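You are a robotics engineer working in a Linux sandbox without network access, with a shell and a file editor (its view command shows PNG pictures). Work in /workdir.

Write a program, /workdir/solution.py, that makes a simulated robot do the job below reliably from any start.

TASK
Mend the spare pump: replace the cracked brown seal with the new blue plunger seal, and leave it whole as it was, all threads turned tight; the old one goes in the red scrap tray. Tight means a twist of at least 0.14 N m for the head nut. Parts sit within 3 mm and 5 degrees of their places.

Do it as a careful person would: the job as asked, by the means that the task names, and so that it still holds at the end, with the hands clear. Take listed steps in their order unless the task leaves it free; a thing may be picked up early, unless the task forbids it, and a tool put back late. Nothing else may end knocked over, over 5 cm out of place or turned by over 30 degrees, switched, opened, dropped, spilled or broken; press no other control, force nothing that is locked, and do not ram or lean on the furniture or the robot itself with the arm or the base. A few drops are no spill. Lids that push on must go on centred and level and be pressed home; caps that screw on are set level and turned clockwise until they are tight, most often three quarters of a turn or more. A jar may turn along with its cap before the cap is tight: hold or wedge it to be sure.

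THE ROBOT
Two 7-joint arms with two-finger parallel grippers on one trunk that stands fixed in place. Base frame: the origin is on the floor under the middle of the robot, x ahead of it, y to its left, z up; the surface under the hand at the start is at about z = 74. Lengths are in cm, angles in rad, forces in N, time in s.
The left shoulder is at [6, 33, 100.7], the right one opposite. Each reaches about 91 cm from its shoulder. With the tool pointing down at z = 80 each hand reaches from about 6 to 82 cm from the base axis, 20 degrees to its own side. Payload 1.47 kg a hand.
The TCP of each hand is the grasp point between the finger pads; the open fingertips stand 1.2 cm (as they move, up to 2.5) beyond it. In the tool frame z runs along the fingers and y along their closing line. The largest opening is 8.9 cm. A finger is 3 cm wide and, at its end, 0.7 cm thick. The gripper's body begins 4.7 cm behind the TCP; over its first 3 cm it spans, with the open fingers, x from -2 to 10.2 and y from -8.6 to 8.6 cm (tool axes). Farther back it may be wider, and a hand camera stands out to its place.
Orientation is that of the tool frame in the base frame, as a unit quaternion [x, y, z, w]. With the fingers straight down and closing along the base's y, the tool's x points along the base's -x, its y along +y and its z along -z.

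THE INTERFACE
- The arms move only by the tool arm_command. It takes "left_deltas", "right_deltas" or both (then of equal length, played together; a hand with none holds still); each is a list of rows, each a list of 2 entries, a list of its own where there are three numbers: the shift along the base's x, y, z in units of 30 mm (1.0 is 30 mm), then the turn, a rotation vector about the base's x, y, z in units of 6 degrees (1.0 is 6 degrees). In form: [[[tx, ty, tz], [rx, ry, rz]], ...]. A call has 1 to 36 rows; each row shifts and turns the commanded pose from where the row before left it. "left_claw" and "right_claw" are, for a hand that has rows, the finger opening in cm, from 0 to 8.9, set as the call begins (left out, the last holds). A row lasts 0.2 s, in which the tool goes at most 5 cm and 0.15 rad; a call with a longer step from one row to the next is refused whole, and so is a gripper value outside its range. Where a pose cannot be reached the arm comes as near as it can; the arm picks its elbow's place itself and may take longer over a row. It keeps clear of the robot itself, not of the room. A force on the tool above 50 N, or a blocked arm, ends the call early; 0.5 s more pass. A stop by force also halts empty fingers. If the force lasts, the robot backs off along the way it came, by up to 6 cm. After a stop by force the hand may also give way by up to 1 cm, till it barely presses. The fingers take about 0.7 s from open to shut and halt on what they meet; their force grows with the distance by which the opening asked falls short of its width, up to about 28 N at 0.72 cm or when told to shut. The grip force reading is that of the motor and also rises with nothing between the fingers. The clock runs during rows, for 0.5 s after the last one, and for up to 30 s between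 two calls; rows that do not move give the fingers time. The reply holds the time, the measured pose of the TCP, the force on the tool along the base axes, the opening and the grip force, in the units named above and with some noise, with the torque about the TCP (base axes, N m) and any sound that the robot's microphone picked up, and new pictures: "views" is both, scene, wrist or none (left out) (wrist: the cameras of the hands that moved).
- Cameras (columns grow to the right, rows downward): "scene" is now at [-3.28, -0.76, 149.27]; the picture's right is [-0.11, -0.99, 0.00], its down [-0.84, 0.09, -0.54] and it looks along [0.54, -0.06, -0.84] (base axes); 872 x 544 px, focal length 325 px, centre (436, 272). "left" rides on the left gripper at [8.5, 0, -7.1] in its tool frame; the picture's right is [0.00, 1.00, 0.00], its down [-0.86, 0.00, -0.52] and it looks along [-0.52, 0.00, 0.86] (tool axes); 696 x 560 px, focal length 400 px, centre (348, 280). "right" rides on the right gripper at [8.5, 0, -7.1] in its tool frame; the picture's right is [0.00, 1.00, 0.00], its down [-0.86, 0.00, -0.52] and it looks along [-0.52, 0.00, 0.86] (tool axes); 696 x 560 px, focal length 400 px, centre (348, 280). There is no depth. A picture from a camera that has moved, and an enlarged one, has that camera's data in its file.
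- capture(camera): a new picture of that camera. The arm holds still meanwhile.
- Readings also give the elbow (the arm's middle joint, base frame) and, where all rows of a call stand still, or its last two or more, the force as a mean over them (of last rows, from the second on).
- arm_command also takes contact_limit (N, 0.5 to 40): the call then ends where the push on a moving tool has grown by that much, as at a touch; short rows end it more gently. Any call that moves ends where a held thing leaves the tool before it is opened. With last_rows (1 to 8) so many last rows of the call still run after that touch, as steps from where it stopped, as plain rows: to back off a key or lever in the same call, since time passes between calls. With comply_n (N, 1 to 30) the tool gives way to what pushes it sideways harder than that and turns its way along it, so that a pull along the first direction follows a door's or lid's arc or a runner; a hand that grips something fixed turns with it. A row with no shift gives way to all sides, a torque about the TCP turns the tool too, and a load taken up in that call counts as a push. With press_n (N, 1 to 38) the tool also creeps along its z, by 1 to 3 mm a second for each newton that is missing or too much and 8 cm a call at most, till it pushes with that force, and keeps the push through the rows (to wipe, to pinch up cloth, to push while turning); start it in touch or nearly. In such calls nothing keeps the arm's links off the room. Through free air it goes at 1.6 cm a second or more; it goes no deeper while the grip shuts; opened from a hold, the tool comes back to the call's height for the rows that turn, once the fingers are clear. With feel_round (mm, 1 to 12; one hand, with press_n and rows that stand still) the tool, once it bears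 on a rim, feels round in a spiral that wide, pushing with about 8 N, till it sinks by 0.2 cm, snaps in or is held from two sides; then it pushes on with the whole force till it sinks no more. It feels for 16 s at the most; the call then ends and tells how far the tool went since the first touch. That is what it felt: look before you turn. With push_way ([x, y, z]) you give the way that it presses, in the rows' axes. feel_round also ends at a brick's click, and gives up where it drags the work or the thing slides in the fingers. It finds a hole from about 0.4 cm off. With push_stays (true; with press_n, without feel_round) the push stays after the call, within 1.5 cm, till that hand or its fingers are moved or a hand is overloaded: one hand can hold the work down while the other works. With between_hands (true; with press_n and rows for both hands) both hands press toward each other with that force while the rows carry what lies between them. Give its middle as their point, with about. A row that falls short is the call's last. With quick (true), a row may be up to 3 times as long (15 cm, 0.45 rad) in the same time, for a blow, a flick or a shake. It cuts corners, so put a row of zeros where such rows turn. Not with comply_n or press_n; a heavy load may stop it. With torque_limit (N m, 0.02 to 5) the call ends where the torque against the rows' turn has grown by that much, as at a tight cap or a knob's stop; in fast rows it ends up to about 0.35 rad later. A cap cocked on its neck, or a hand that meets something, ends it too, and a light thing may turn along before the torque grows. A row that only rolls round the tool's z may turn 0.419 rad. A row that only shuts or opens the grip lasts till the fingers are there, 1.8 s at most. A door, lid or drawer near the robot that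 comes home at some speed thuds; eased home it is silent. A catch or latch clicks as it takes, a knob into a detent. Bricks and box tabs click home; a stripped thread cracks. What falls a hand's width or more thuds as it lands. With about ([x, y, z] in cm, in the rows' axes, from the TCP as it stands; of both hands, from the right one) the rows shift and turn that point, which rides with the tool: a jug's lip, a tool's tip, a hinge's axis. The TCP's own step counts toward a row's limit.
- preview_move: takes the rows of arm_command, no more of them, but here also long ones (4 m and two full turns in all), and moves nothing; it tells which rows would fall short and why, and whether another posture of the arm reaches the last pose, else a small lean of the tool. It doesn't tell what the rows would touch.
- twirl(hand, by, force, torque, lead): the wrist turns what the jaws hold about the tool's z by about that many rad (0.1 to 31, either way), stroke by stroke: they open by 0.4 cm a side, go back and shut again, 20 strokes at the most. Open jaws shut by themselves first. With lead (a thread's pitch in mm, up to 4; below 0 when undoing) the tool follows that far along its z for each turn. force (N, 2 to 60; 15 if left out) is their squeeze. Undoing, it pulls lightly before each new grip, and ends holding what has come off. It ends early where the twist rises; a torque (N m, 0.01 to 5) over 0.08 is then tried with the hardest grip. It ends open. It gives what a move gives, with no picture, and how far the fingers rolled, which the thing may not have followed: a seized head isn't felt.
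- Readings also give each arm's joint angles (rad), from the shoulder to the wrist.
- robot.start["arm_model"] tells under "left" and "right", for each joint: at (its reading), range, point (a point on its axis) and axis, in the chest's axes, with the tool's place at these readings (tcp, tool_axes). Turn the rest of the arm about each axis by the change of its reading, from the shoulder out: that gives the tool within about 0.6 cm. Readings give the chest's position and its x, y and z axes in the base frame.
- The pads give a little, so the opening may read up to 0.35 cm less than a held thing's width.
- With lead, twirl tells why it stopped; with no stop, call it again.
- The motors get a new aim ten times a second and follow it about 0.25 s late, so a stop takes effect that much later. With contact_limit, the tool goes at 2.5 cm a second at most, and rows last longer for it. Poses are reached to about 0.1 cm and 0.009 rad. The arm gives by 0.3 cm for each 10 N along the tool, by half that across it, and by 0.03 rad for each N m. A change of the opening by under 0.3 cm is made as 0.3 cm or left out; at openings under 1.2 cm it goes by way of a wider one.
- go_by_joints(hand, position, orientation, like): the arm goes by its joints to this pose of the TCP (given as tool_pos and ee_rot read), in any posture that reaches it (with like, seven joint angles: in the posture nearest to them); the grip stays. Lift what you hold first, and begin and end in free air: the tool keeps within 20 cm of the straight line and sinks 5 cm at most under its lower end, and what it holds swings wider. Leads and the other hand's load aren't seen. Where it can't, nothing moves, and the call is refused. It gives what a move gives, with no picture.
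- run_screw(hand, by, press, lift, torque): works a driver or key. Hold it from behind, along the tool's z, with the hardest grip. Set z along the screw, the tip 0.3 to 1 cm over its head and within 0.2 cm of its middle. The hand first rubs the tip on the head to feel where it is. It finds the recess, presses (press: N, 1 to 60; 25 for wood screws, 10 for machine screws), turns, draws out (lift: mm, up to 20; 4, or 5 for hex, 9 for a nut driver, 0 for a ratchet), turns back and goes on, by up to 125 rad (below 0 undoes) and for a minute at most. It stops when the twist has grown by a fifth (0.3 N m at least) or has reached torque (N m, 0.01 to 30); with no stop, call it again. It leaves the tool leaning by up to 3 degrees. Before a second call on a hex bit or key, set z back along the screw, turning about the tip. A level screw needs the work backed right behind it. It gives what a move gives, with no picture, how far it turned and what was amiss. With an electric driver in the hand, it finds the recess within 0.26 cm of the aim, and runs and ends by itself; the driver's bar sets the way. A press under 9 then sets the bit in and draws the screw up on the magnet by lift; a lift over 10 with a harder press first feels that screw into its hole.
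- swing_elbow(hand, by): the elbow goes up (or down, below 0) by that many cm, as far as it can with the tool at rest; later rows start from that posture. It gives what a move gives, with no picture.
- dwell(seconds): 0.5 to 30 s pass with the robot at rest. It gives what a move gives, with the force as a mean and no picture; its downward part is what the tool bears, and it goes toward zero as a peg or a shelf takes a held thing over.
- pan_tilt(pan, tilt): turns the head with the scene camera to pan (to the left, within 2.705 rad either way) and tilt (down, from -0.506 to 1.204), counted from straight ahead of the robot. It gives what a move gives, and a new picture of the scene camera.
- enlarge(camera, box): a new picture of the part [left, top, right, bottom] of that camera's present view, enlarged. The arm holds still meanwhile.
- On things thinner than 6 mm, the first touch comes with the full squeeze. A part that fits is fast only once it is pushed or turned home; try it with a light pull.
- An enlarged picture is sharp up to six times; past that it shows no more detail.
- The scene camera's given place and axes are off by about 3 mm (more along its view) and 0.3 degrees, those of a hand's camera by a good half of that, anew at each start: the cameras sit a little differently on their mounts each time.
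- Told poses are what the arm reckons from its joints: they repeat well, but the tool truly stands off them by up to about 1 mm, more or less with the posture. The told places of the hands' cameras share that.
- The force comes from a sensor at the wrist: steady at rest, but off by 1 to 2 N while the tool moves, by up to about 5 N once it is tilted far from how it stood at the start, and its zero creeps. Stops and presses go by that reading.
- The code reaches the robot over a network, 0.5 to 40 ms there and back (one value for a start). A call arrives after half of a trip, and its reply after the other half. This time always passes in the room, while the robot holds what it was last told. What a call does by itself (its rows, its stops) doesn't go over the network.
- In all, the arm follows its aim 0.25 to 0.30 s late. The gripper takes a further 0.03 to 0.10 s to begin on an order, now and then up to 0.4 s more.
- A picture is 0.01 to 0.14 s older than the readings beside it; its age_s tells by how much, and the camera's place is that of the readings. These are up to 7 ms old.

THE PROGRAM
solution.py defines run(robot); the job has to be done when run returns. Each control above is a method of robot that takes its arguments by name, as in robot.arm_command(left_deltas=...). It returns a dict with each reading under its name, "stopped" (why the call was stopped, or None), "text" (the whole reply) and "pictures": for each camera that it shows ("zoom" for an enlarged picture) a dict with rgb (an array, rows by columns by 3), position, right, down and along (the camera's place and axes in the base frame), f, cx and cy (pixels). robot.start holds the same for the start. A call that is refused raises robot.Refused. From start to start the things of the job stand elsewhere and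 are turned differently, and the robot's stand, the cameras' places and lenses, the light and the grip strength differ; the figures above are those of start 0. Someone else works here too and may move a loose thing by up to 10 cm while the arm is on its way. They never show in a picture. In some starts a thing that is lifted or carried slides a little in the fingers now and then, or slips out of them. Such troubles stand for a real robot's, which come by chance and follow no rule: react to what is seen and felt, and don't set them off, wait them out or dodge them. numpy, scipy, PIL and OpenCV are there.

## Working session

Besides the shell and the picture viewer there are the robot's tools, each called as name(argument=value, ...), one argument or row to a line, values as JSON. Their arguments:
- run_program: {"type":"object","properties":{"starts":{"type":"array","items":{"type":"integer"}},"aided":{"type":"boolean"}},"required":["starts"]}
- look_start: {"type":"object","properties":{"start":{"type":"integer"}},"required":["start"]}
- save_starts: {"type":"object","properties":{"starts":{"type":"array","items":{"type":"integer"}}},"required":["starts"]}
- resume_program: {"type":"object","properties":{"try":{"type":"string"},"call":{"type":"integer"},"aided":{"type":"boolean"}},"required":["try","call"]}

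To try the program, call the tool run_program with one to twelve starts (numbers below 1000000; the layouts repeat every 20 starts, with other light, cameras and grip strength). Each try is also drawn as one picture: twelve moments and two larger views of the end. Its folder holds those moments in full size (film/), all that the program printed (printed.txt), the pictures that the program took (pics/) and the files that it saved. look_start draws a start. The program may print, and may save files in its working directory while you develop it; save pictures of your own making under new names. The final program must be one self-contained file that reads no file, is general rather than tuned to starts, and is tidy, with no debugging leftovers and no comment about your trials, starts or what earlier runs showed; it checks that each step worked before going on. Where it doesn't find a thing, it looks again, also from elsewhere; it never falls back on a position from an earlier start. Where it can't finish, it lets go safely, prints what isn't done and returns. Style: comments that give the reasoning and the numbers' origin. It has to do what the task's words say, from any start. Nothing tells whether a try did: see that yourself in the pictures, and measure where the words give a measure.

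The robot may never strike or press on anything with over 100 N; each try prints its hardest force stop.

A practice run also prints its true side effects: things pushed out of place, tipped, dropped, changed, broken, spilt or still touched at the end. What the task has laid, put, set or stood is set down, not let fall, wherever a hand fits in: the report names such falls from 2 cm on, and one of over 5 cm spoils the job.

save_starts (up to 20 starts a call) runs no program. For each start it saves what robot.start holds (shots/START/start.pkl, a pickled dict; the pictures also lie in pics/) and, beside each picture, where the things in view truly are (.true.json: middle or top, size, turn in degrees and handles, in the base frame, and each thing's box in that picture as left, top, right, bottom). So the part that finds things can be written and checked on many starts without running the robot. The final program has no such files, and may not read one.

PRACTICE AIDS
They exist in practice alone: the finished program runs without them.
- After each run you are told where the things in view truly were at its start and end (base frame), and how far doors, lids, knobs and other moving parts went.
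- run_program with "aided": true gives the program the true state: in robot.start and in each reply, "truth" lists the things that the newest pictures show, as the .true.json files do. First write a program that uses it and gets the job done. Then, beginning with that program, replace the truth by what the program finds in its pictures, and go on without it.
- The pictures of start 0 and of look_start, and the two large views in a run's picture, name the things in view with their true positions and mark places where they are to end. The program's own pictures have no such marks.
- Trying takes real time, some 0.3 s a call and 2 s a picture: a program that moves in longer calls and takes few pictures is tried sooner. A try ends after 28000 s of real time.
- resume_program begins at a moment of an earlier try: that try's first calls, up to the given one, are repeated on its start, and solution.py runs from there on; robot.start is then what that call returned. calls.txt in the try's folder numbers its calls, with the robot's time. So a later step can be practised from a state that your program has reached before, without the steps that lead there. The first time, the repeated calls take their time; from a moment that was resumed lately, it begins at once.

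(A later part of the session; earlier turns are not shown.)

```bash
cd /workdir && ls && wc -l src/*.py && ls dev
```

```text
__pycache__
dev
pics
runs
shots
solution.py
src
start0
  161 src/p1_geometry.py
  161 src/p2_vision.py
  332 src/p3_things.py
  238 src/p4_hand.py
  375 src/p5_bench.py
  506 src/p6_job.py
 1773 total
aid1.py
cal1.py
core.py
dims.py
drop.py
e1.py
e10.py
e11.py
e12.py
e13.py
e14.py
e15.py
e16.py
e2.py
e3.py
e4.py
e5.py
e6.py
e7.py
e8.py
e9.py
ed.py
fk.py
lg.sh
lib0.py
midres.py
mk.sh
mont.py
ng.py
nutset.py
off.py
off2.py
pecks.py
sc.py
sh.sh
shapes.py
sm.py
solution_045.py
src_045
sum.sh
unused.py
vis.py
wd.sh
wg.py
wg2.py
wm.py
wrap.py
```

```bash
cd /workdir && cat dev/mk.sh dev/sum.sh dev/sh.sh dev/ng.py; ls -d tries/* 2>/dev/null | tail -20
```

```text
#!/bin/bash
# mk.sh [final|extra.py]
cd /workdir; cat src/p*.py > solution.py
if [ "$1" != final ]; then cat dev/wrap.py >> solution.py; [ -n "$1" ] && cat "$1" >> solution.py; fi
python3 -m py_compile solution.py && (python3 -m pyflakes solution.py 2>/dev/null; wc -l solution.py)
#!/bin/bash
# sum.sh 039: troubles, pecks and final twists of each try
for d in /workdir/runs/$1_start*; do
  echo "$(basename $d): touches $(grep -c TOUCH $d/log.txt) twists $(grep -B2 -E 'tw .*' $d/log.txt | awk '/ tw /{for(i=1;i<=NF;i++) if($i=="tw") t=$(i+1); if(p>0.2&&t<0.1) printf "%s ",p; p=t}') cpu $(grep END $d/log.txt | awk '{print $NF}')"
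  grep -E '!!|SOUND|Error|PREVIEW' $d/log.txt | awk '$1>5' | sed 's/  */ /g' | cut -c1-130 | head -${2:-6}
done
#!/bin/bash
# sh.sh run from to [width] [drop pattern]
awk -v a=$2 -v b=$3 '$1>=a && $1<=b || /Error|File/' /workdir/runs/$1/log.txt | grep -vE "raise_elbow|twirl|> park|> take |> pick|${5:-XXX}" | sed 's/  */ /g; s/-> None//' | cut -c1-${4:-170}
import sys
exec(open('/workdir/dev/wg.py').read().split('if __name__')[0])
from multiprocessing import Pool
def one(seed):
    rng=np.random.default_rng(seed)
    while 1:
        px=rng.choice([46.5,51.5,56.5,61.5]); py=rng.choice([0,5,10,15])
        j=mk(px,py,(px-15.5-rng.uniform(0,3),py-36+rng.uniform(0,10)*(rng.random()<.5),-90))
        j.wrench.pose=j.stand.pose
        w=[j.nuts[0],j.new_seal][seed%2]
        spot=j.pump.pose.place([rng.uniform(-12,26),rng.uniform(-9,9),0]); room=j.room(w)
        z=room.floor(spot)[0]
        if z>75 or room.floor(spot,1.1)[0]>z: continue
        if room.floor(spot,2.0)[0]<=z: continue
        spot[2]=z
        if rng.random()<.5: w.pose=Pose(spot,turn(rng.uniform(0,360)))
        else:
            Rm=turn(rng.uniform(0,360),90); at=spot-Rm@w.centre; at[2]=z-(w.corners@Rm[2]).min(); w.pose=Pose(at,Rm)
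        t=time.time(); b=j.best_grip(w,j.hands)
        return seed,seed%2,b and b[1].cost,time.time()-t,(int(px),int(py)),j.pump.pose.local(w.middle).round(1),w.lying
with Pool(os.cpu_count()) as p: r=p.map(one,range(int(sys.argv[1])))
for z in (1,0):
    q=[x for x in r if x[1]==z]; print('thing',z,'none',sum(x[2] is None for x in q),'of',len(q),'tmax %.1f'%max(x[3] for x in q))
for x in [x for x in r if x[2] is None][:14]: print(x[0],x[1],*x[4:])
```

```bash
cd /workdir && cat src/p1_geometry.py src/p2_vision.py
```

```text
"""Mend the spare pump: swap the cracked brown plunger seal for the new blue one.

The fingers spin the two head nuts off, lift head and seal case away in one piece, change the
seal, and put all back; the tee wrench then pulls the nuts tight. Things are found by fitting
models of their outlines to the pictures, and each is looked at again just before it is taken
and, in the fingers, just before it is fitted. Lengths are in cm, angles in degrees, forces in N.
"""
import collections
import contextlib
import itertools
import math

import cv2
import numpy as np
from numpy.linalg import norm
from scipy.spatial import ConvexHull
from scipy.spatial.transform import Rotation

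TABLE = 74.0
ORIGIN, UP = np.zeros(3), np.array([0.0, 0.0, 1.0])


class Trouble(Exception):
    """A step went wrong."""


class Dropped(Trouble):
    """The held thing has left the fingers."""


class Stuck(Trouble):
    """An arm cannot make a move from the posture that it is in."""


# ---------------------------------------------------------------------------------- geometry

def wrap(angle, period=360.0):
    return (angle + period / 2) % period - period / 2


def heading(way):
    return math.degrees(math.atan2(way[1], way[0]))


def turn(yaw=0.0, pitch=0.0, roll=0.0):
    return Rotation.from_euler('ZYX', [yaw, pitch, roll], degrees=True).as_matrix()


def attitude(angles):
    """Tool axes for (yaw, lean, roll).

    All zero is fingers down with the camera toward the robot. The lean is about the closing line;
    a positive one brings the camera under the hand.
    """
    return turn(angles[0], -angles[1], angles[2]) * [-1, 1, -1]


def angles_of(R, near):
    """The reverse of `attitude`, with the yaw within half a turn of `near`."""
    yaw, pitch, roll = Rotation.from_matrix(R * [-1, 1, -1]).as_euler('ZYX', degrees=True)
    return np.array([near + wrap(yaw - near), -pitch, roll])


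class Pose:
    """A place and axes. `match` tells how well it fitted, if it comes from a picture."""

    def __init__(self, at, R=np.eye(3), match=0.0):
        self.at, self.R, self.match = np.array(at, float), R, match

    @property
    def yaw(self):
        return heading(self.R[:, 0])

    @property
    def tilt(self):
        return math.degrees(math.acos(min(1.0, abs(self.R[2, 2]))))

    def place(self, points):
        return np.asarray(points, float) @ self.R.T + self.at

    def local(self, points):
        return (np.asarray(points, float) - self.at) @ self.R

    def carrying(self, inner):
        """Where a pose given in this one's frame is."""
        return Pose(self.place(inner.at), self.R @ inner.R, inner.match)

    def pitched(self, angle, pivot):
        """Turned about its own y axis, through a point given in its own frame."""
        return self.carrying(Pose(pivot, turn(0, angle))).carrying(Pose(-pivot))

    def relative(self, outer):
        """A pose, given in this one's frame."""
        return Pose(self.local(outer.at), self.R.T @ outer.R, outer.match)


def ring(radius, z, at=(0, 0), sides=32):
    """Corners of a level regular polygon; a hexagon has its flats toward x."""
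    a = np.radians(30 + np.arange(sides) * 360 / sides)
    return np.column_stack([at[0] + radius * np.cos(a), at[1] + radius * np.sin(a), np.full(sides, z)])


def oblong(length, width, corner, z, at=(0, 0)):
    """Outline of a level rectangle with rounded corners."""
    a = np.radians([quarter * 90 + k * 22.5 for quarter in range(4) for k in range(5)])
    signs = np.repeat([[1, 1], [-1, 1], [-1, -1], [1, -1]], 5, 0)
    flat = signs * [length / 2 - corner, width / 2 - corner] + corner * np.column_stack([np.cos(a), np.sin(a)])
    return np.column_stack([flat + at, np.full(20, z)])


class Solid:
    """The convex hull of some outlines. It shows its silhouette, and those `rims` that face the eye."""

    def __init__(self, *outlines, rims=()):
        self.corners, self.rims = np.concatenate(outlines), rims
        self.faces = np.unique(ConvexHull(self.corners).equations.round(6), axis=0)

    def segments(self, eye):
        rays = self.corners - eye
        sight = rays.mean(0)
        flat = rays @ np.linalg.svd(sight[None])[2][1:].T / np.maximum(rays @ sight, 1e-3)[:, None]
        middle = self.corners[:, 2].mean()
        loops = [self.corners[ConvexHull(flat).vertices]]
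        loops += [rim for rim in self.rims if (eye[2] - rim[0, 2]) * (rim[0, 2] - middle) > 0]
        return np.concatenate([np.stack([loop, np.roll(loop, -1, 0)], 1) for loop in loops])

    def blocks(self, points, eye):
        """Whether the sight line from each point to the eye passes through the solid."""
        outside = points @ self.faces[:, :3].T + self.faces[:, 3]
        rate = (eye - points) @ self.faces[:, :3].T
        cross = -outside / np.where(abs(rate) < 1e-9, 1e-9, rate)
        return np.where(rate > -1e-9, cross, 1).min(1) - np.where(rate > -1e-9, 0, cross).max(1).clip(0) > 1e-3


def prism(outline, foot, top, holes=()):
    """An upright solid on an outline, with the outlines of the holes through it."""
    low, high = ([loop + [0, 0, z] for loop in (outline, *holes)] for z in (foot, top))
    return Solid(low[0], high[0], rims=low + high)


def edge_points(shape, eye, spacing):
    """Points on the edges of a shape (a list of solids) that the eye sees, and the edges' directions."""
    points, ways = [], []
    for part in shape:
        segments = part.segments(eye)
        span = segments[:, 1] - segments[:, 0]
        length = norm(span, axis=1)
        ends = np.cumsum(length)
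        along = np.arange(spacing / 2, ends[-1], spacing)
        k = np.searchsorted(ends, along)
        way = span[k] / length[k, None]
        point = segments[k, 1] - way * (ends[k] - along)[:, None]
        seen = np.ones(len(point), bool)
        for other in shape:
            if other is not part:
                seen &= ~other.blocks(point, eye)
        points.append(point[seen])
        ways.append(way[seen])
    return np.concatenate(points), np.concatenate(ways)


# ------------------------------------------------------------------------------------ vision

class View:
    """A picture with its camera's pose (axes right, down, along) and that camera's colour for grey."""

    def __init__(self, picture, white=1.0, camera=None):
        self.rgb, self.white = np.asarray(picture['rgb'], np.float32), white
        told = np.array([picture['right'], picture['down'], picture['along']], float).T
        self.camera = camera or Pose(picture['position'], told)
        # The told centre counts from the first pixel's corner, OpenCV from its middle.
        self.f, self.centre = picture['f'], np.array([picture['cx'], picture['cy']]) - 0.5
        self.smooth = cv2.GaussianBlur(self.rgb, (0, 0), 0.7)
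        self.clear = np.ones(self.rgb.shape[:2], np.uint8)
        # Products of the colour slopes, relative to the brightness so that dark and light count alike.
        blurred = cv2.GaussianBlur(self.rgb, (0, 0), 1.2)
        level = norm(blurred, axis=2, keepdims=True) + 40
        gx, gy = (cv2.Sobel(blurred, cv2.CV_32F, k, 1 - k, scale=0.125) / level for k in (1, 0))
        self.slopes = np.dstack([(gx * gx).sum(2), (gx * gy).sum(2), (gy * gy).sum(2)])

    def project(self, points):
        local = self.camera.local(points)
        return self.centre + self.f * local[..., :2] / np.maximum(local[..., 2:], 0.1)

    def on_level(self, pixel, z):
        ray = self.camera.R @ np.append((pixel - self.centre) / self.f, 1)
        return self.camera.at + ray * (z - self.camera.at[2]) / min(ray[2], -1e-3)

    def pixel_size(self, point):
        return max(self.camera.local(point)[2], 1.0) / self.f

    def shows(self, points):
        return sample(self.clear, self.project(points)) > 0

    def hide(self, corners):
        cv2.fillConvexPoly(self.clear, cv2.convexHull(self.project(corners).round().astype(np.int32)), 0)

    def shares(self, rgb):
        """Red, green and blue as shares of their sum, without the camera's cast."""
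        rgb = rgb / self.white + 4  # the 4 keeps the grain in black parts from looking coloured
        return np.moveaxis(rgb / rgb.sum(-1, keepdims=True), -1, 0)

    def outline(self, shape, pose):
        """A shape's visible edge points, some 3 px apart: in space, in the picture, and their normals."""
        spacing = 2 * self.pixel_size(pose.at)
        points, ways = edge_points(shape, pose.local(self.camera.at), spacing)
        points, ways = pose.place(points), ways @ pose.R.T
        pixels = self.project(points)
        tangent = (self.project(points + 0.01 * spacing * ways) - pixels) * 100
        length = norm(tangent, axis=1) + 1e-9
        # An edge that runs toward the camera counts only for as much as it shows.
        keep = (np.diff(np.cumsum(length) // 3, prepend=0) > 0) & self.shows(points)
        return points[keep], pixels[keep], (tangent[:, ::-1] * [1, -1] / length[:, None])[keep]


def sample(image, pixels):
    """The image at these places; zero outside it."""
    if pixels.size == 0:
        return np.zeros(pixels.shape[:-1] + image.shape[2:])
    grid = np.asarray(pixels, np.float32).reshape(-1, pixels.shape[-2], 2)
    return cv2.remap(image, grid, None, cv2.INTER_LINEAR).reshape(pixels.shape[:-1] + image.shape[2:])


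def cast_of(picture):
    """The colour of the grey table, which fills most of the picture's middle."""
    rgb = np.asarray(picture['rgb'], float)
    rows, columns = rgb.shape[:2]
    middle = rgb[rows // 5:rows * 3 // 5, columns // 4:columns * 3 // 4].reshape(-1, 3)
    white = np.median(middle[middle.sum(1) >= np.median(middle.sum(1))], axis=0)
    return white / white.mean()


def scan(view, shape, poses, radius, axes=np.eye(3)):
    """The best of the poses, each tried at all shifts within `radius` along the first two `axes`.

    Its `match` is near 1 where the picture has edges all along the outline, near 0 by chance.
    """
    best = Pose(poses[0].at, poses[0].R)
    for pose in poses:
        points, _, normals = view.outline(shape, pose)
        if len(points) < 12:
            continue
        keep = slice(None, None, 1 + len(points) // 150)
        points, (nx, ny) = points[keep], normals[keep].T
        pitch = 1.5 * np.median(view.camera.local(points)[:, 2]) / view.f
        line = np.arange(-int(radius / pitch), int(radius / pitch) + 1) * pitch
        shifts = np.stack(np.meshgrid(line, line), -1).reshape(-1, 2) @ axes.T[:2]
        xx, xy, yy = np.moveaxis(sample(view.slopes, view.project(points + shifts[:, None])), -1, 0)
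        across = np.sqrt((xx * nx * nx + 2 * xy * nx * ny + yy * ny * ny).clip(0))
        along = np.sqrt((xx + yy - across ** 2).clip(0))
        score = ((across - along) / (across + along + 0.02)).mean(1)
        if score.max() > best.match:
            best = Pose(pose.at + shifts[score.argmax()], pose.R, score.max())
    return best


def nearest_edges(view, pixels, normals, reach):
    """For each point, how far along its normal the best edge lies (px), and its contrast (0: none)."""
    steps = np.arange(-reach - 1.5, reach + 1.6, 0.5)
    line = pixels[:, None] + steps[:, None] * normals[:, None]
    tangent = normals[:, None, ::-1] * [1, -1]
    colours = sum(sample(view.smooth, line + k * tangent) for k in (-1, 0, 1)) / 3
    slope = norm(colours[:, 4:] - colours[:, :-4], axis=-1)
    contrast = (slope / (norm(colours[:, 4:] + colours[:, :-4], axis=-1) / 2 + 40))[:, 1:-1]
    before, peak, after = slope[:, :-2], slope[:, 1:-1], slope[:, 2:]
    offsets = steps[3:-3] + 0.25 * (before - after) / np.minimum(before - 2 * peak + after, -1e-6)
    merit = np.sqrt(contrast) * np.exp(-0.5 * (steps[3:-3] / (0.7 * reach)) ** 2)
    merit *= (peak >= before) & (peak > after) & (contrast > 0.035)
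    best = np.arange(len(pixels)), merit.argmax(1)
    return offsets[best], contrast[best] * (merit[best] > 0)


def fit(view, shape, pose, play, axes=np.eye(3), pivot=None):
    """Slide a shape onto the edges near it, by robust least squares.

    `play` is how far it may plausibly shift along and turn about the three `axes`. The result's
    `match` is the share of its edge points that have an edge within a pixel.
    """
    pose, moved = Pose(pose.at, pose.R), np.zeros(6)
    scale = np.concatenate([play[:3], np.radians(play[3:])])
    for reach in (6, 4, 3, 2, 2, 1.5, 1.5):
        points, pixels, normals = view.outline(shape, pose)
        if len(points) < 12:
            return Pose(pose.at, pose.R)
        centre = pose.at if pivot is None else pivot
        gaps, contrast = nearest_edges(view, pixels, normals, reach)
        motions = list(axes.T) + [np.cross(axis, points - centre) for axis in axes.T]
        rates = np.array([((view.project(points + 1e-4 * m) - pixels) * normals).sum(1) / 1e-4 for m in motions])
        rates, gaps, step = rates.T * scale, gaps * (contrast > 0), np.zeros(6)
        for _ in range(4):
            weight = 4 * np.minimum(1, contrast / 0.2) / (1 + ((gaps - rates @ step) / (0.25 * reach)) ** 2) ** 2
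            step = np.linalg.solve((rates.T * weight) @ rates + np.eye(6), (rates.T * weight) @ gaps - moved)
        moved += step
        swing = Rotation.from_rotvec(axes @ (step * scale)[3:]).as_matrix()
        pose = Pose(centre + swing @ (pose.at - centre) + axes @ (step * scale)[:3], swing @ pose.R,
                    np.mean((contrast > 0) & (abs(gaps - rates @ step) < 1)))
    return pose


def patches(view, colour):
    """Middle and size (px) of each patch of a colour."""
    mask = (colour(*view.shares(view.smooth)) & (view.clear > 0)).astype(np.uint8)
    _, _, boxes, middles = cv2.connectedComponentsWithStats(cv2.morphologyEx(mask, cv2.MORPH_CLOSE, np.ones((3, 3))))
    return [(middle, max(box[2:4])) for box, middle in zip(boxes[1:], middles[1:]) if box[4] > 5]


def specks(view, size):
    """Places where edges of all directions crowd within `size` px, as they do on a small part."""
    xx, xy, yy = np.moveaxis(cv2.GaussianBlur(view.slopes, (0, 0), size / 3), -1, 0)
    weaker = ((xx + yy) / 2 - np.hypot((xx - yy) / 2, xy)) * view.clear
    peaks = (weaker >= cv2.dilate(weaker, np.ones((int(size) | 1,) * 2))) & (weaker * size > 1e-3)
    return [(np.array([column, row], float), size) for row, column in np.argwhere(peaks)]


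def clutter(view, outline, middle, radius):
    """The share of two circles round a part that has edges half as strong as those on its outline."""
    circles = np.vstack([ring(k * radius, 0, sides=72)[:, :2] for k in (1, 1.25)])
    around = view.project(middle) + circles / view.pixel_size(middle)
    own, others = (sample(view.slopes, pixels)[:, [0, 2]].sum(1) for pixels in (outline, around))
    return np.mean(others > np.median(own) / 4)
```

```bash
cd /workdir && cat src/p3_things.py
```

```text
# -------------------------------------------------------------------------------- the things
# Sizes were measured in the hand cameras' pictures. Each model has its origin in the middle of
# its foot and its length along x.

PLATE = 0.8          # top of the pump's base plate
DECK = 7.8           # top of the crankcase over the table; seals and seal case stand on it
PLUNGERS = (-2.1, 2.1)
PLUNGER_TOP = 1.9    # over the deck, as are the next two
HEAD_TOP = 5.2
STUD_TOP = 6.5
STUDS = (-5.6, 5.6)
THREAD = 0.75        # a nut rises this far from its seat before it is free
PITCH = 1.25         # mm
HANDLE = 9.43        # middle of the wrench's handle over the mouth of its socket
STAND_FLOOR, STAND_TOP = 0.35, 2.75
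TRAY_FLOOR = 0.4


def is_blue(r, g, b):
    return (b > 0.43) & (r < 0.27)


def is_red(r, g, b):
    return (r > 0.5) & (g < 0.25)


def is_brown(r, g, b):
    return (r > 0.41) & (g > 0.25) & (b < 0.29)


def is_brass(r, g, b):
    return (b < 0.24) & (g > 0.34)


def is_steel(r, g, b):
    return np.maximum(abs(r - 1 / 3), abs(b - 1 / 3)) < 0.06


# A way to take a thing: a point of it, its width there, the hand's yaw and lean, how far off the
# pads' middle (toward the camera) the point comes, how much wider than the thing the fingers open,
# and how unwelcome that way is.
Grip = collections.namedtuple('Grip', 'point width yaw lean edge spare cost', defaults=(0, 0, 1.8, 0))


def with_makeshifts(grips):
    """Add leaning, off-centre and narrow grips, which reach a part that has fallen next to a wall."""
    ways = itertools.product(grips, (0, 8, -8, 16, -16, 25, -25), (0, 0.7, -0.7, 1.2, -1.2), (1.8, 0.8))
    return grips + [grip._replace(lean=lean, edge=edge, spare=spare,
                                  cost=grip.cost + 1.5 + abs(lean) / 50 + abs(edge) / 2 + 2 * (grip.spare - spare))
                    for grip, lean, edge, spare in ways]


class Thing:
    """Something on the bench, and where it was last seen.

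    `size` is its length, width and height, `period` the turn after which it looks the same (0 if
    round). `skin` are points on it that have its `colour`. `columns` are the blocks that a hand
    has to keep off: x, y, length, width and top. On its `shelves` (heights) a fallen part can lie.
    """

    def __init__(self, name, shape, size, period, colour=None, skin=None, columns=None, shelves=()):
        self.name, self.shape, self.size, self.period = name, shape, np.array(size), period
        self.colour, self.skin, self.shelves = colour, skin, shelves
        self.squeeze, self.held_shape = 0.0, shape  # the opening to ask for to hold it, and its shape then
        self.give = 0.45  # how much under its width the opening may then read
        self.columns = columns or [(0, 0, *size)]
        self.small = max(size) < 3
        self.centre = UP * size[2] / 2
        self.corners = np.concatenate([part.corners for part in shape])
        self.pose, self.lost = None, True  # while it is lost, its pose is a guess

    @property
    def middle(self):
        return self.pose.place(self.centre)

    @property
    def lying(self):
        return self.pose.tilt > 45

    def fallen_attitudes(self):
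        return []

    def postures(self, foot):
        """The ways it can rest with its skin over a point. The steps move its ends by a few pixels."""
        attitudes = [turn(yaw) for yaw in np.arange(0, self.period or 1, min(15, 60 / self.size[0]))]
        if self.pose:  # at the start all things stand upright
            attitudes += self.fallen_attitudes()
        return [Pose(foot - np.append((R @ self.skin.mean(0))[:2], (self.corners @ R[2]).min()), R) for R in attitudes]

    def grips(self):
        """Across its width; high enough to keep the fingertips 7 mm off what it stands on."""
        return [Grip(self.pose.place(UP * 1.45), self.size[1], self.pose.yaw + about) for about in (0, 180)]

    def would_stand(self, pose):
        """Whether it ends upright if it is let go in that attitude."""
        return pose.R[2, 2] > math.cos(math.radians(4))

    def has_colour(self, view, pose):
        if self.colour is None:
            return True
        skin = pose.place(self.skin)
        rgb = sample(view.smooth, view.project(skin[view.shows(skin)]))
        return len(rgb) > 0 and np.mean(self.colour(*view.shares(rgb))) > 0.5

    def doubt(self, view, pose):
        """What speaks against a fit, apart from its edges and colour; on the scale of its `match`."""
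        return 0.0


class Ring(Thing):
    """A nut or a seal: small, and alike at both ends."""

    def fallen_attitudes(self):
        return [turn(yaw, 90) for yaw in range(0, 180, 15)]

    def grips(self):
        middle, width = self.middle, self.size[1]
        if self.lying:
            # Best across its axis, by the corner of the fingers that is lowest when it is stood up.
            axis = heading(self.pose.R[:, 2])
            grips = [Grip(middle, width, axis + about, edge=-0.7) for about in (0, 180)]
            # Any other way at least gets it out into the open.
            for about in range(15, 360, 15):
                span = np.ptp(self.pose.place(self.corners) @ turn(axis + about)[:, 1])
                grips.append(Grip(middle, span, axis + about, cost=3 if about % 90 else 1.5))
            return with_makeshifts(grips)
        # The jaws turn a nut that they meet a little off its flats.
        turns = [(about, abs(wrap(about - 30, self.period or 15))) for about in range(0, 360, 15)]
        return with_makeshifts([Grip(middle, width, self.pose.yaw + about, cost=off / 10)
                                for about, off in turns if off < 20])

    def would_stand(self, pose):
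        return pose.tilt < 30


class Nut(Ring):
    def doubt(self, view, pose):
        """Many a grey corner has a nut's outline; but it doesn't stand alone, and has no dark bore."""
        doubt = clutter(view, view.outline(self.shape, pose)[1], pose.place(self.centre), 1.5)
        sight = pose.local(view.camera.at) - self.centre
        if abs(sight[2]) > 0.35 * norm(sight):
            end = self.size[2] * (sight[2] > 0)
            bore, face = (sample(view.smooth, view.project(pose.place(ring(r, end)))).mean() for r in (0.2, 0.56))
            doubt += 0.5 * (bore > 0.8 * face)
        return doubt


class Wrench(Thing):
    def fallen_attitudes(self):
        """Flat on the table, with one end up on a rim, or propped on its socket and an end of its handle."""
        return [turn(yaw, *tilt) for tilt in ((0, 90), (0, 75), (0, 105), (72.5, 0)) for yaw in range(0, 360, 6)]

    def grips(self):
        """Of the fallen wrench. The first one lets the hand stand it up; the others just get it out."""
        place, shaft = self.pose.place, heading(-self.pose.R[:, 2])
        if abs(self.pose.R[2, 0]) > 0.7:  # propped
            return with_makeshifts([Grip(place(UP * HANDLE), 1.6, shaft + 90 - 90 * side, 25 * side, 0.7 * side)
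                                    for side in (1, -1)])
        grips = [Grip(place(UP * 6), 1.0, shaft, lean=25, edge=0.7)]
        for about in (0, 180):
            grips += [Grip(place(UP * z), width, shaft + about, cost=2) for z, width in ((5.3, 1.0), (1.1, 2.14))]
            grips += [Grip(place([x, 0, HANDLE]), 1.75, self.pose.yaw + about, cost=3) for x in (-2.8, 2.8)]
        return with_makeshifts(grips)


def new_nut():
    shape = [prism(ring(0.758, 0, sides=6), 0, 1.6, [ring(0.42, 0)])]
    return Nut('a head nut', shape, (1.31, 1.31, 1.6), 60, is_steel, ring(0.5, 1.2))


def seal_shape(stretch=(1, 1, 1)):
    outside, bore = ([ring(radius, z) * stretch for z in (0, 1.08)] for radius in (1.08, 0.64))
    return [Solid(*outside, rims=bore)]


def new_seal(name, colour):
    seal = Ring(name, seal_shape(), (2.15, 2.15, 1.1), 0, colour, ring(0.85, 0.9))
    seal.give = 1.2  # the full grip squashes it flat
    return seal


def new_stack():
    """The seal case with the brass head on it; the valves between them stay in when both are lifted."""
    shape = [prism(oblong(13.56, 4.24, 0.37, 0), 0, 3.2),
             prism(oblong(13.24, 3.19, 0.3, 0), 3.2, HEAD_TOP, [ring(0.49, 0, (x, 0)) for x in STUDS])]
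    shape += [Solid(ring(1.015, HEAD_TOP, (x, 0), 6), ring(1.015, HEAD_TOP + 0.43, (x, 0), 6)) for x in PLUNGERS]
    return Thing('the head with the seal case', shape, (13.6, 4.2, HEAD_TOP), 180, is_brass,
                 oblong(9, 2, 0.9, HEAD_TOP), [(0, 0, 13.6, 4.2, HEAD_TOP), (0, 0, 6.2, 2, HEAD_TOP + 0.5)], [HEAD_TOP])


def new_pump(stack):
    """Base plate, crankcase and motor, as first seen: with the stack on it."""
    motor = Solid(*[ring(4.43, x, (0, 5.43))[:, [2, 0, 1]] for x in (11, 23.6)])
    shape = [prism(oblong(33.5, 12.3, 0.1, 0, (7.75, 0)), 0, 0.65), prism(oblong(15.2, 7.7, 0.8, 0), 0.65, DECK), motor]
    shape += [Solid(part.corners + UP * DECK) for part in stack.shape[:2]]
    columns = [(7.75, 0, 33.5, 12.3, PLATE), (0, 0, 15.2, 8, DECK), (15.7, 0, 16, 8.9, 10)]
    columns += [(x, 0, 0.8, 0.8, DECK + STUD_TOP) for x in STUDS]
    columns += [(x, 0, 2.2, 2.2, DECK + PLUNGER_TOP) for x in PLUNGERS]
    return Thing('the pump', shape, (15, 12, 13), 360, is_brass, stack.skin + UP * DECK, columns, [PLATE, DECK])


def new_tray():
    rim = oblong(12, 10, 0.78, 2.45)
    shape = [Solid(oblong(12, 10, 0.78, 0), rim, rims=[rim])]
    walls = [(x, 0, 0.5, 10, 2.6) for x in (-5.75, 5.75)] + [(0, y, 12, 0.5, 2.6) for y in (-4.75, 4.75)]
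    return Thing('the red scrap tray', shape, (12, 10, 2.6), 180, is_red, oblong(10, 8, 3, 1.5),
                 [(0, 0, 12, 10, TRAY_FLOOR)] + walls, [TRAY_FLOOR])


def new_wrench():
    rounding = [(0.52 * (1 - math.cos(a)), 0.52 * (1 - math.sin(a))) for a in np.radians([0, 22, 45, 68, 90])]
    handle = [oblong(8 - 2 * inward, 1.65 - 2 * inward, 0.521 - inward, HANDLE + side * (0.9 - lower))
              for side in (1, -1) for inward, lower in rounding]
    collar = Solid(ring(0.55, 7.35), ring(0.75, 8), ring(0.78, 8.7))
    neck = ring(0.49, 3.05)
    socket = Solid(ring(1.07, 0), ring(1.07, 2.2), neck, rims=[neck])
    shape = [Solid(*handle), collar, Solid(neck, ring(0.49, 7.4)), socket]
    return Wrench('the tee wrench', shape, (8, 2.2, 10.3), 180, is_blue, oblong(6, 0.4, 0.1, HANDLE))


def new_stand():
    shape = [prism(oblong(6, 6, 0.2, 0), 0, STAND_TOP, [ring(1.18, 0)])]
    return Thing('the wrench stand', shape, (6, 6, STAND_TOP), 90)


def new_leaflet():
    """An A3 board that leans back by 30 degrees on a prop; the origin is under its lower edge."""
    board = [np.array([[x, back + 15 * rise, 26.5 * rise] for x in (-21, 21) for rise in (0, 1)]) for back in (0, 0.3)]
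    steps = [(0, (20 + y) / 2, 42, 20 - y, min(26.5, 1.8 * (y + 1))) for y in range(15)]
    return Thing('the leaflet', [Solid(*board)], (42, 20, 26.5), 360, columns=steps)


PLUNGER_SHAPE = [Solid(ring(0.6, 0), ring(0.6, PLUNGER_TOP - 0.25), ring(0.45, PLUNGER_TOP))]

# The rubber pad and the steel tip of each wide-open finger, in the tool's frame.
FINGER_SHAPE = [Solid(*[oblong(length, width, corner, side * y, (tip - length / 2, 0.05))[:, [1, 2, 0]] for y in faces])
                for side in (1, -1)
                for length, width, corner, tip, faces in ((4.0, 2.935, 0.29, 1.095, (4.452, 4.567)),
                                                          (1.8, 3.416, 0.37, 1.071, (4.567, 5.048)))]


def box_points(low, high, spacing=1.0):
    """A grid of points over the faces of a box."""
    lines = [np.linspace(a, b, math.ceil(abs(b - a) / spacing) + 1) for a, b in zip(low, high)]
    grid = np.stack(np.meshgrid(*lines), -1).reshape(-1, 3)
    return grid[((grid == low) | (grid == high)).any(1)]


class Room:
    """The bench as upright blocks: what a hand has to keep off, and what a part can lie on."""

    def __init__(self, things):
        rows = []
        for thing in things:
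            if thing.pose is not None and thing.small:
                rows.append([*thing.middle[:2], 0, *[max(thing.size) / 2] * 2, thing.middle[2] + max(thing.size) / 2])
            elif thing.pose is not None:
                for x, y, length, width, top in thing.columns:
                    at = thing.pose.place([x, y, top])
                    rows.append([*at[:2], math.radians(thing.pose.yaw), length / 2, width / 2, at[2]])
        self.levels = [TABLE] + [thing.pose.at[2] + z for thing in things if thing.pose for z in thing.shelves]
        self.x, self.y, self.yaw, self.half_length, self.half_width, self.top = np.reshape(rows, (-1, 6)).T

    def _beside(self, points):
        """The level distance from each point to each block."""
        dx, dy = points[:, :1] - self.x, points[:, 1:2] - self.y
        c, s = np.cos(self.yaw), np.sin(self.yaw)
        along, across = abs(c * dx + s * dy) - self.half_length, abs(c * dy - s * dx) - self.half_width
        return np.hypot(along.clip(0), across.clip(0))

    def floor(self, points, margin=0.0):
        """The height of what is under each point, or within `margin` of being so."""
        return np.where(self._beside(np.atleast_2d(points)) <= margin, self.top, TABLE).max(1, initial=TABLE)

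    def gap(self, points, level):
        """How near the points come to any block that stands out over a level."""
        gaps = np.hypot(self._beside(points), (points[:, 2:] - self.top).clip(0))
        return gaps[:, self.top > level + 0.1].min(initial=99)

    def hides(self, point, eye):
        sight = point + np.linspace(0, 1, 200)[:, None] * (eye - point)
        return (self.floor(sight) > sight[:, 2] + 0.5).any()


LEVEL_PLAY = (0.3, 0.3, 0.005, 0.01, 0.01, 8)  # of a thing that rests on something level
LOOSE_PLAY = (0.3, 0.3, 0.2, 3, 3, 8)          # of a long one that has fallen, perhaps across something


def settle(view, thing, poses, radius):
    """Fit a resting thing near one of the poses; None if it isn't there."""
    found = []
    for _, group in itertools.groupby(poses, lambda pose: round(pose.R[2, 2], 1)):
        rough = scan(view, thing.shape, list(group), radius)
        if rough.match < 0.2:
            continue
        middle = rough.place(thing.centre)
        if not thing.small:  # from close by, a degree moves its ends by several pixels
            turned = [Pose(middle, turn(step) @ rough.R).carrying(Pose(-thing.centre))
                      for step in np.arange(-3, 3.1, 0.5)]
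            rough = scan(view, thing.shape, turned, 0.35)
        play = LOOSE_PLAY if rough.tilt > 45 and not thing.small else LEVEL_PLAY
        pose = fit(view, thing.shape, rough, play, pivot=middle)
        if pose.match > 0.45 and thing.has_colour(view, pose):
            pose.match -= thing.doubt(view, pose)
            found.append(pose)
    return max((pose for pose in found if pose.match > 0.45), key=lambda pose: pose.match, default=None)


def search(view, thing, room, near, within):
    """Look for a thing all over a picture, no farther than `within` from the point `near`."""
    if thing.colour is not is_steel:
        marks = patches(view, thing.colour)
    else:  # without a colour to go by, it takes some ten pixels to tell it
        size = max(thing.size) / view.pixel_size(near)
        marks = specks(view, min(size, 40)) if size > 10 else []
    skin, seeds = thing.skin.mean(0), []
    for (pixel, extent), level in itertools.product(marks, room.levels if thing.small else [TABLE]):
        spot = view.on_level(pixel, level + skin[2])
        sight = view.camera.at - spot
        if norm((spot - near)[:2]) < within and 0.4 < extent * view.pixel_size(spot) / max(thing.size) < 2.5:
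            visible = sight[2] > 0.4 * norm(sight) and not room.hides(spot, view.camera.at)
            if not thing.small or (visible and abs(room.floor(spot)[0] - level) < 0.1):
                seeds.append((norm((spot - near)[:2]), pixel, level))
    found = []
    for _, pixel, level in sorted(seeds, key=lambda seed: seed[0])[:30]:
        poses = thing.postures(UP * level)
        for pose in poses:
            pose.at += view.on_level(pixel, pose.place(skin)[2]) - pose.place(skin)
        found.append(settle(view, thing, poses, max(1.3, thing.size[0] / 5)))
    return max(filter(None, found), key=lambda pose: pose.match, default=None)
```

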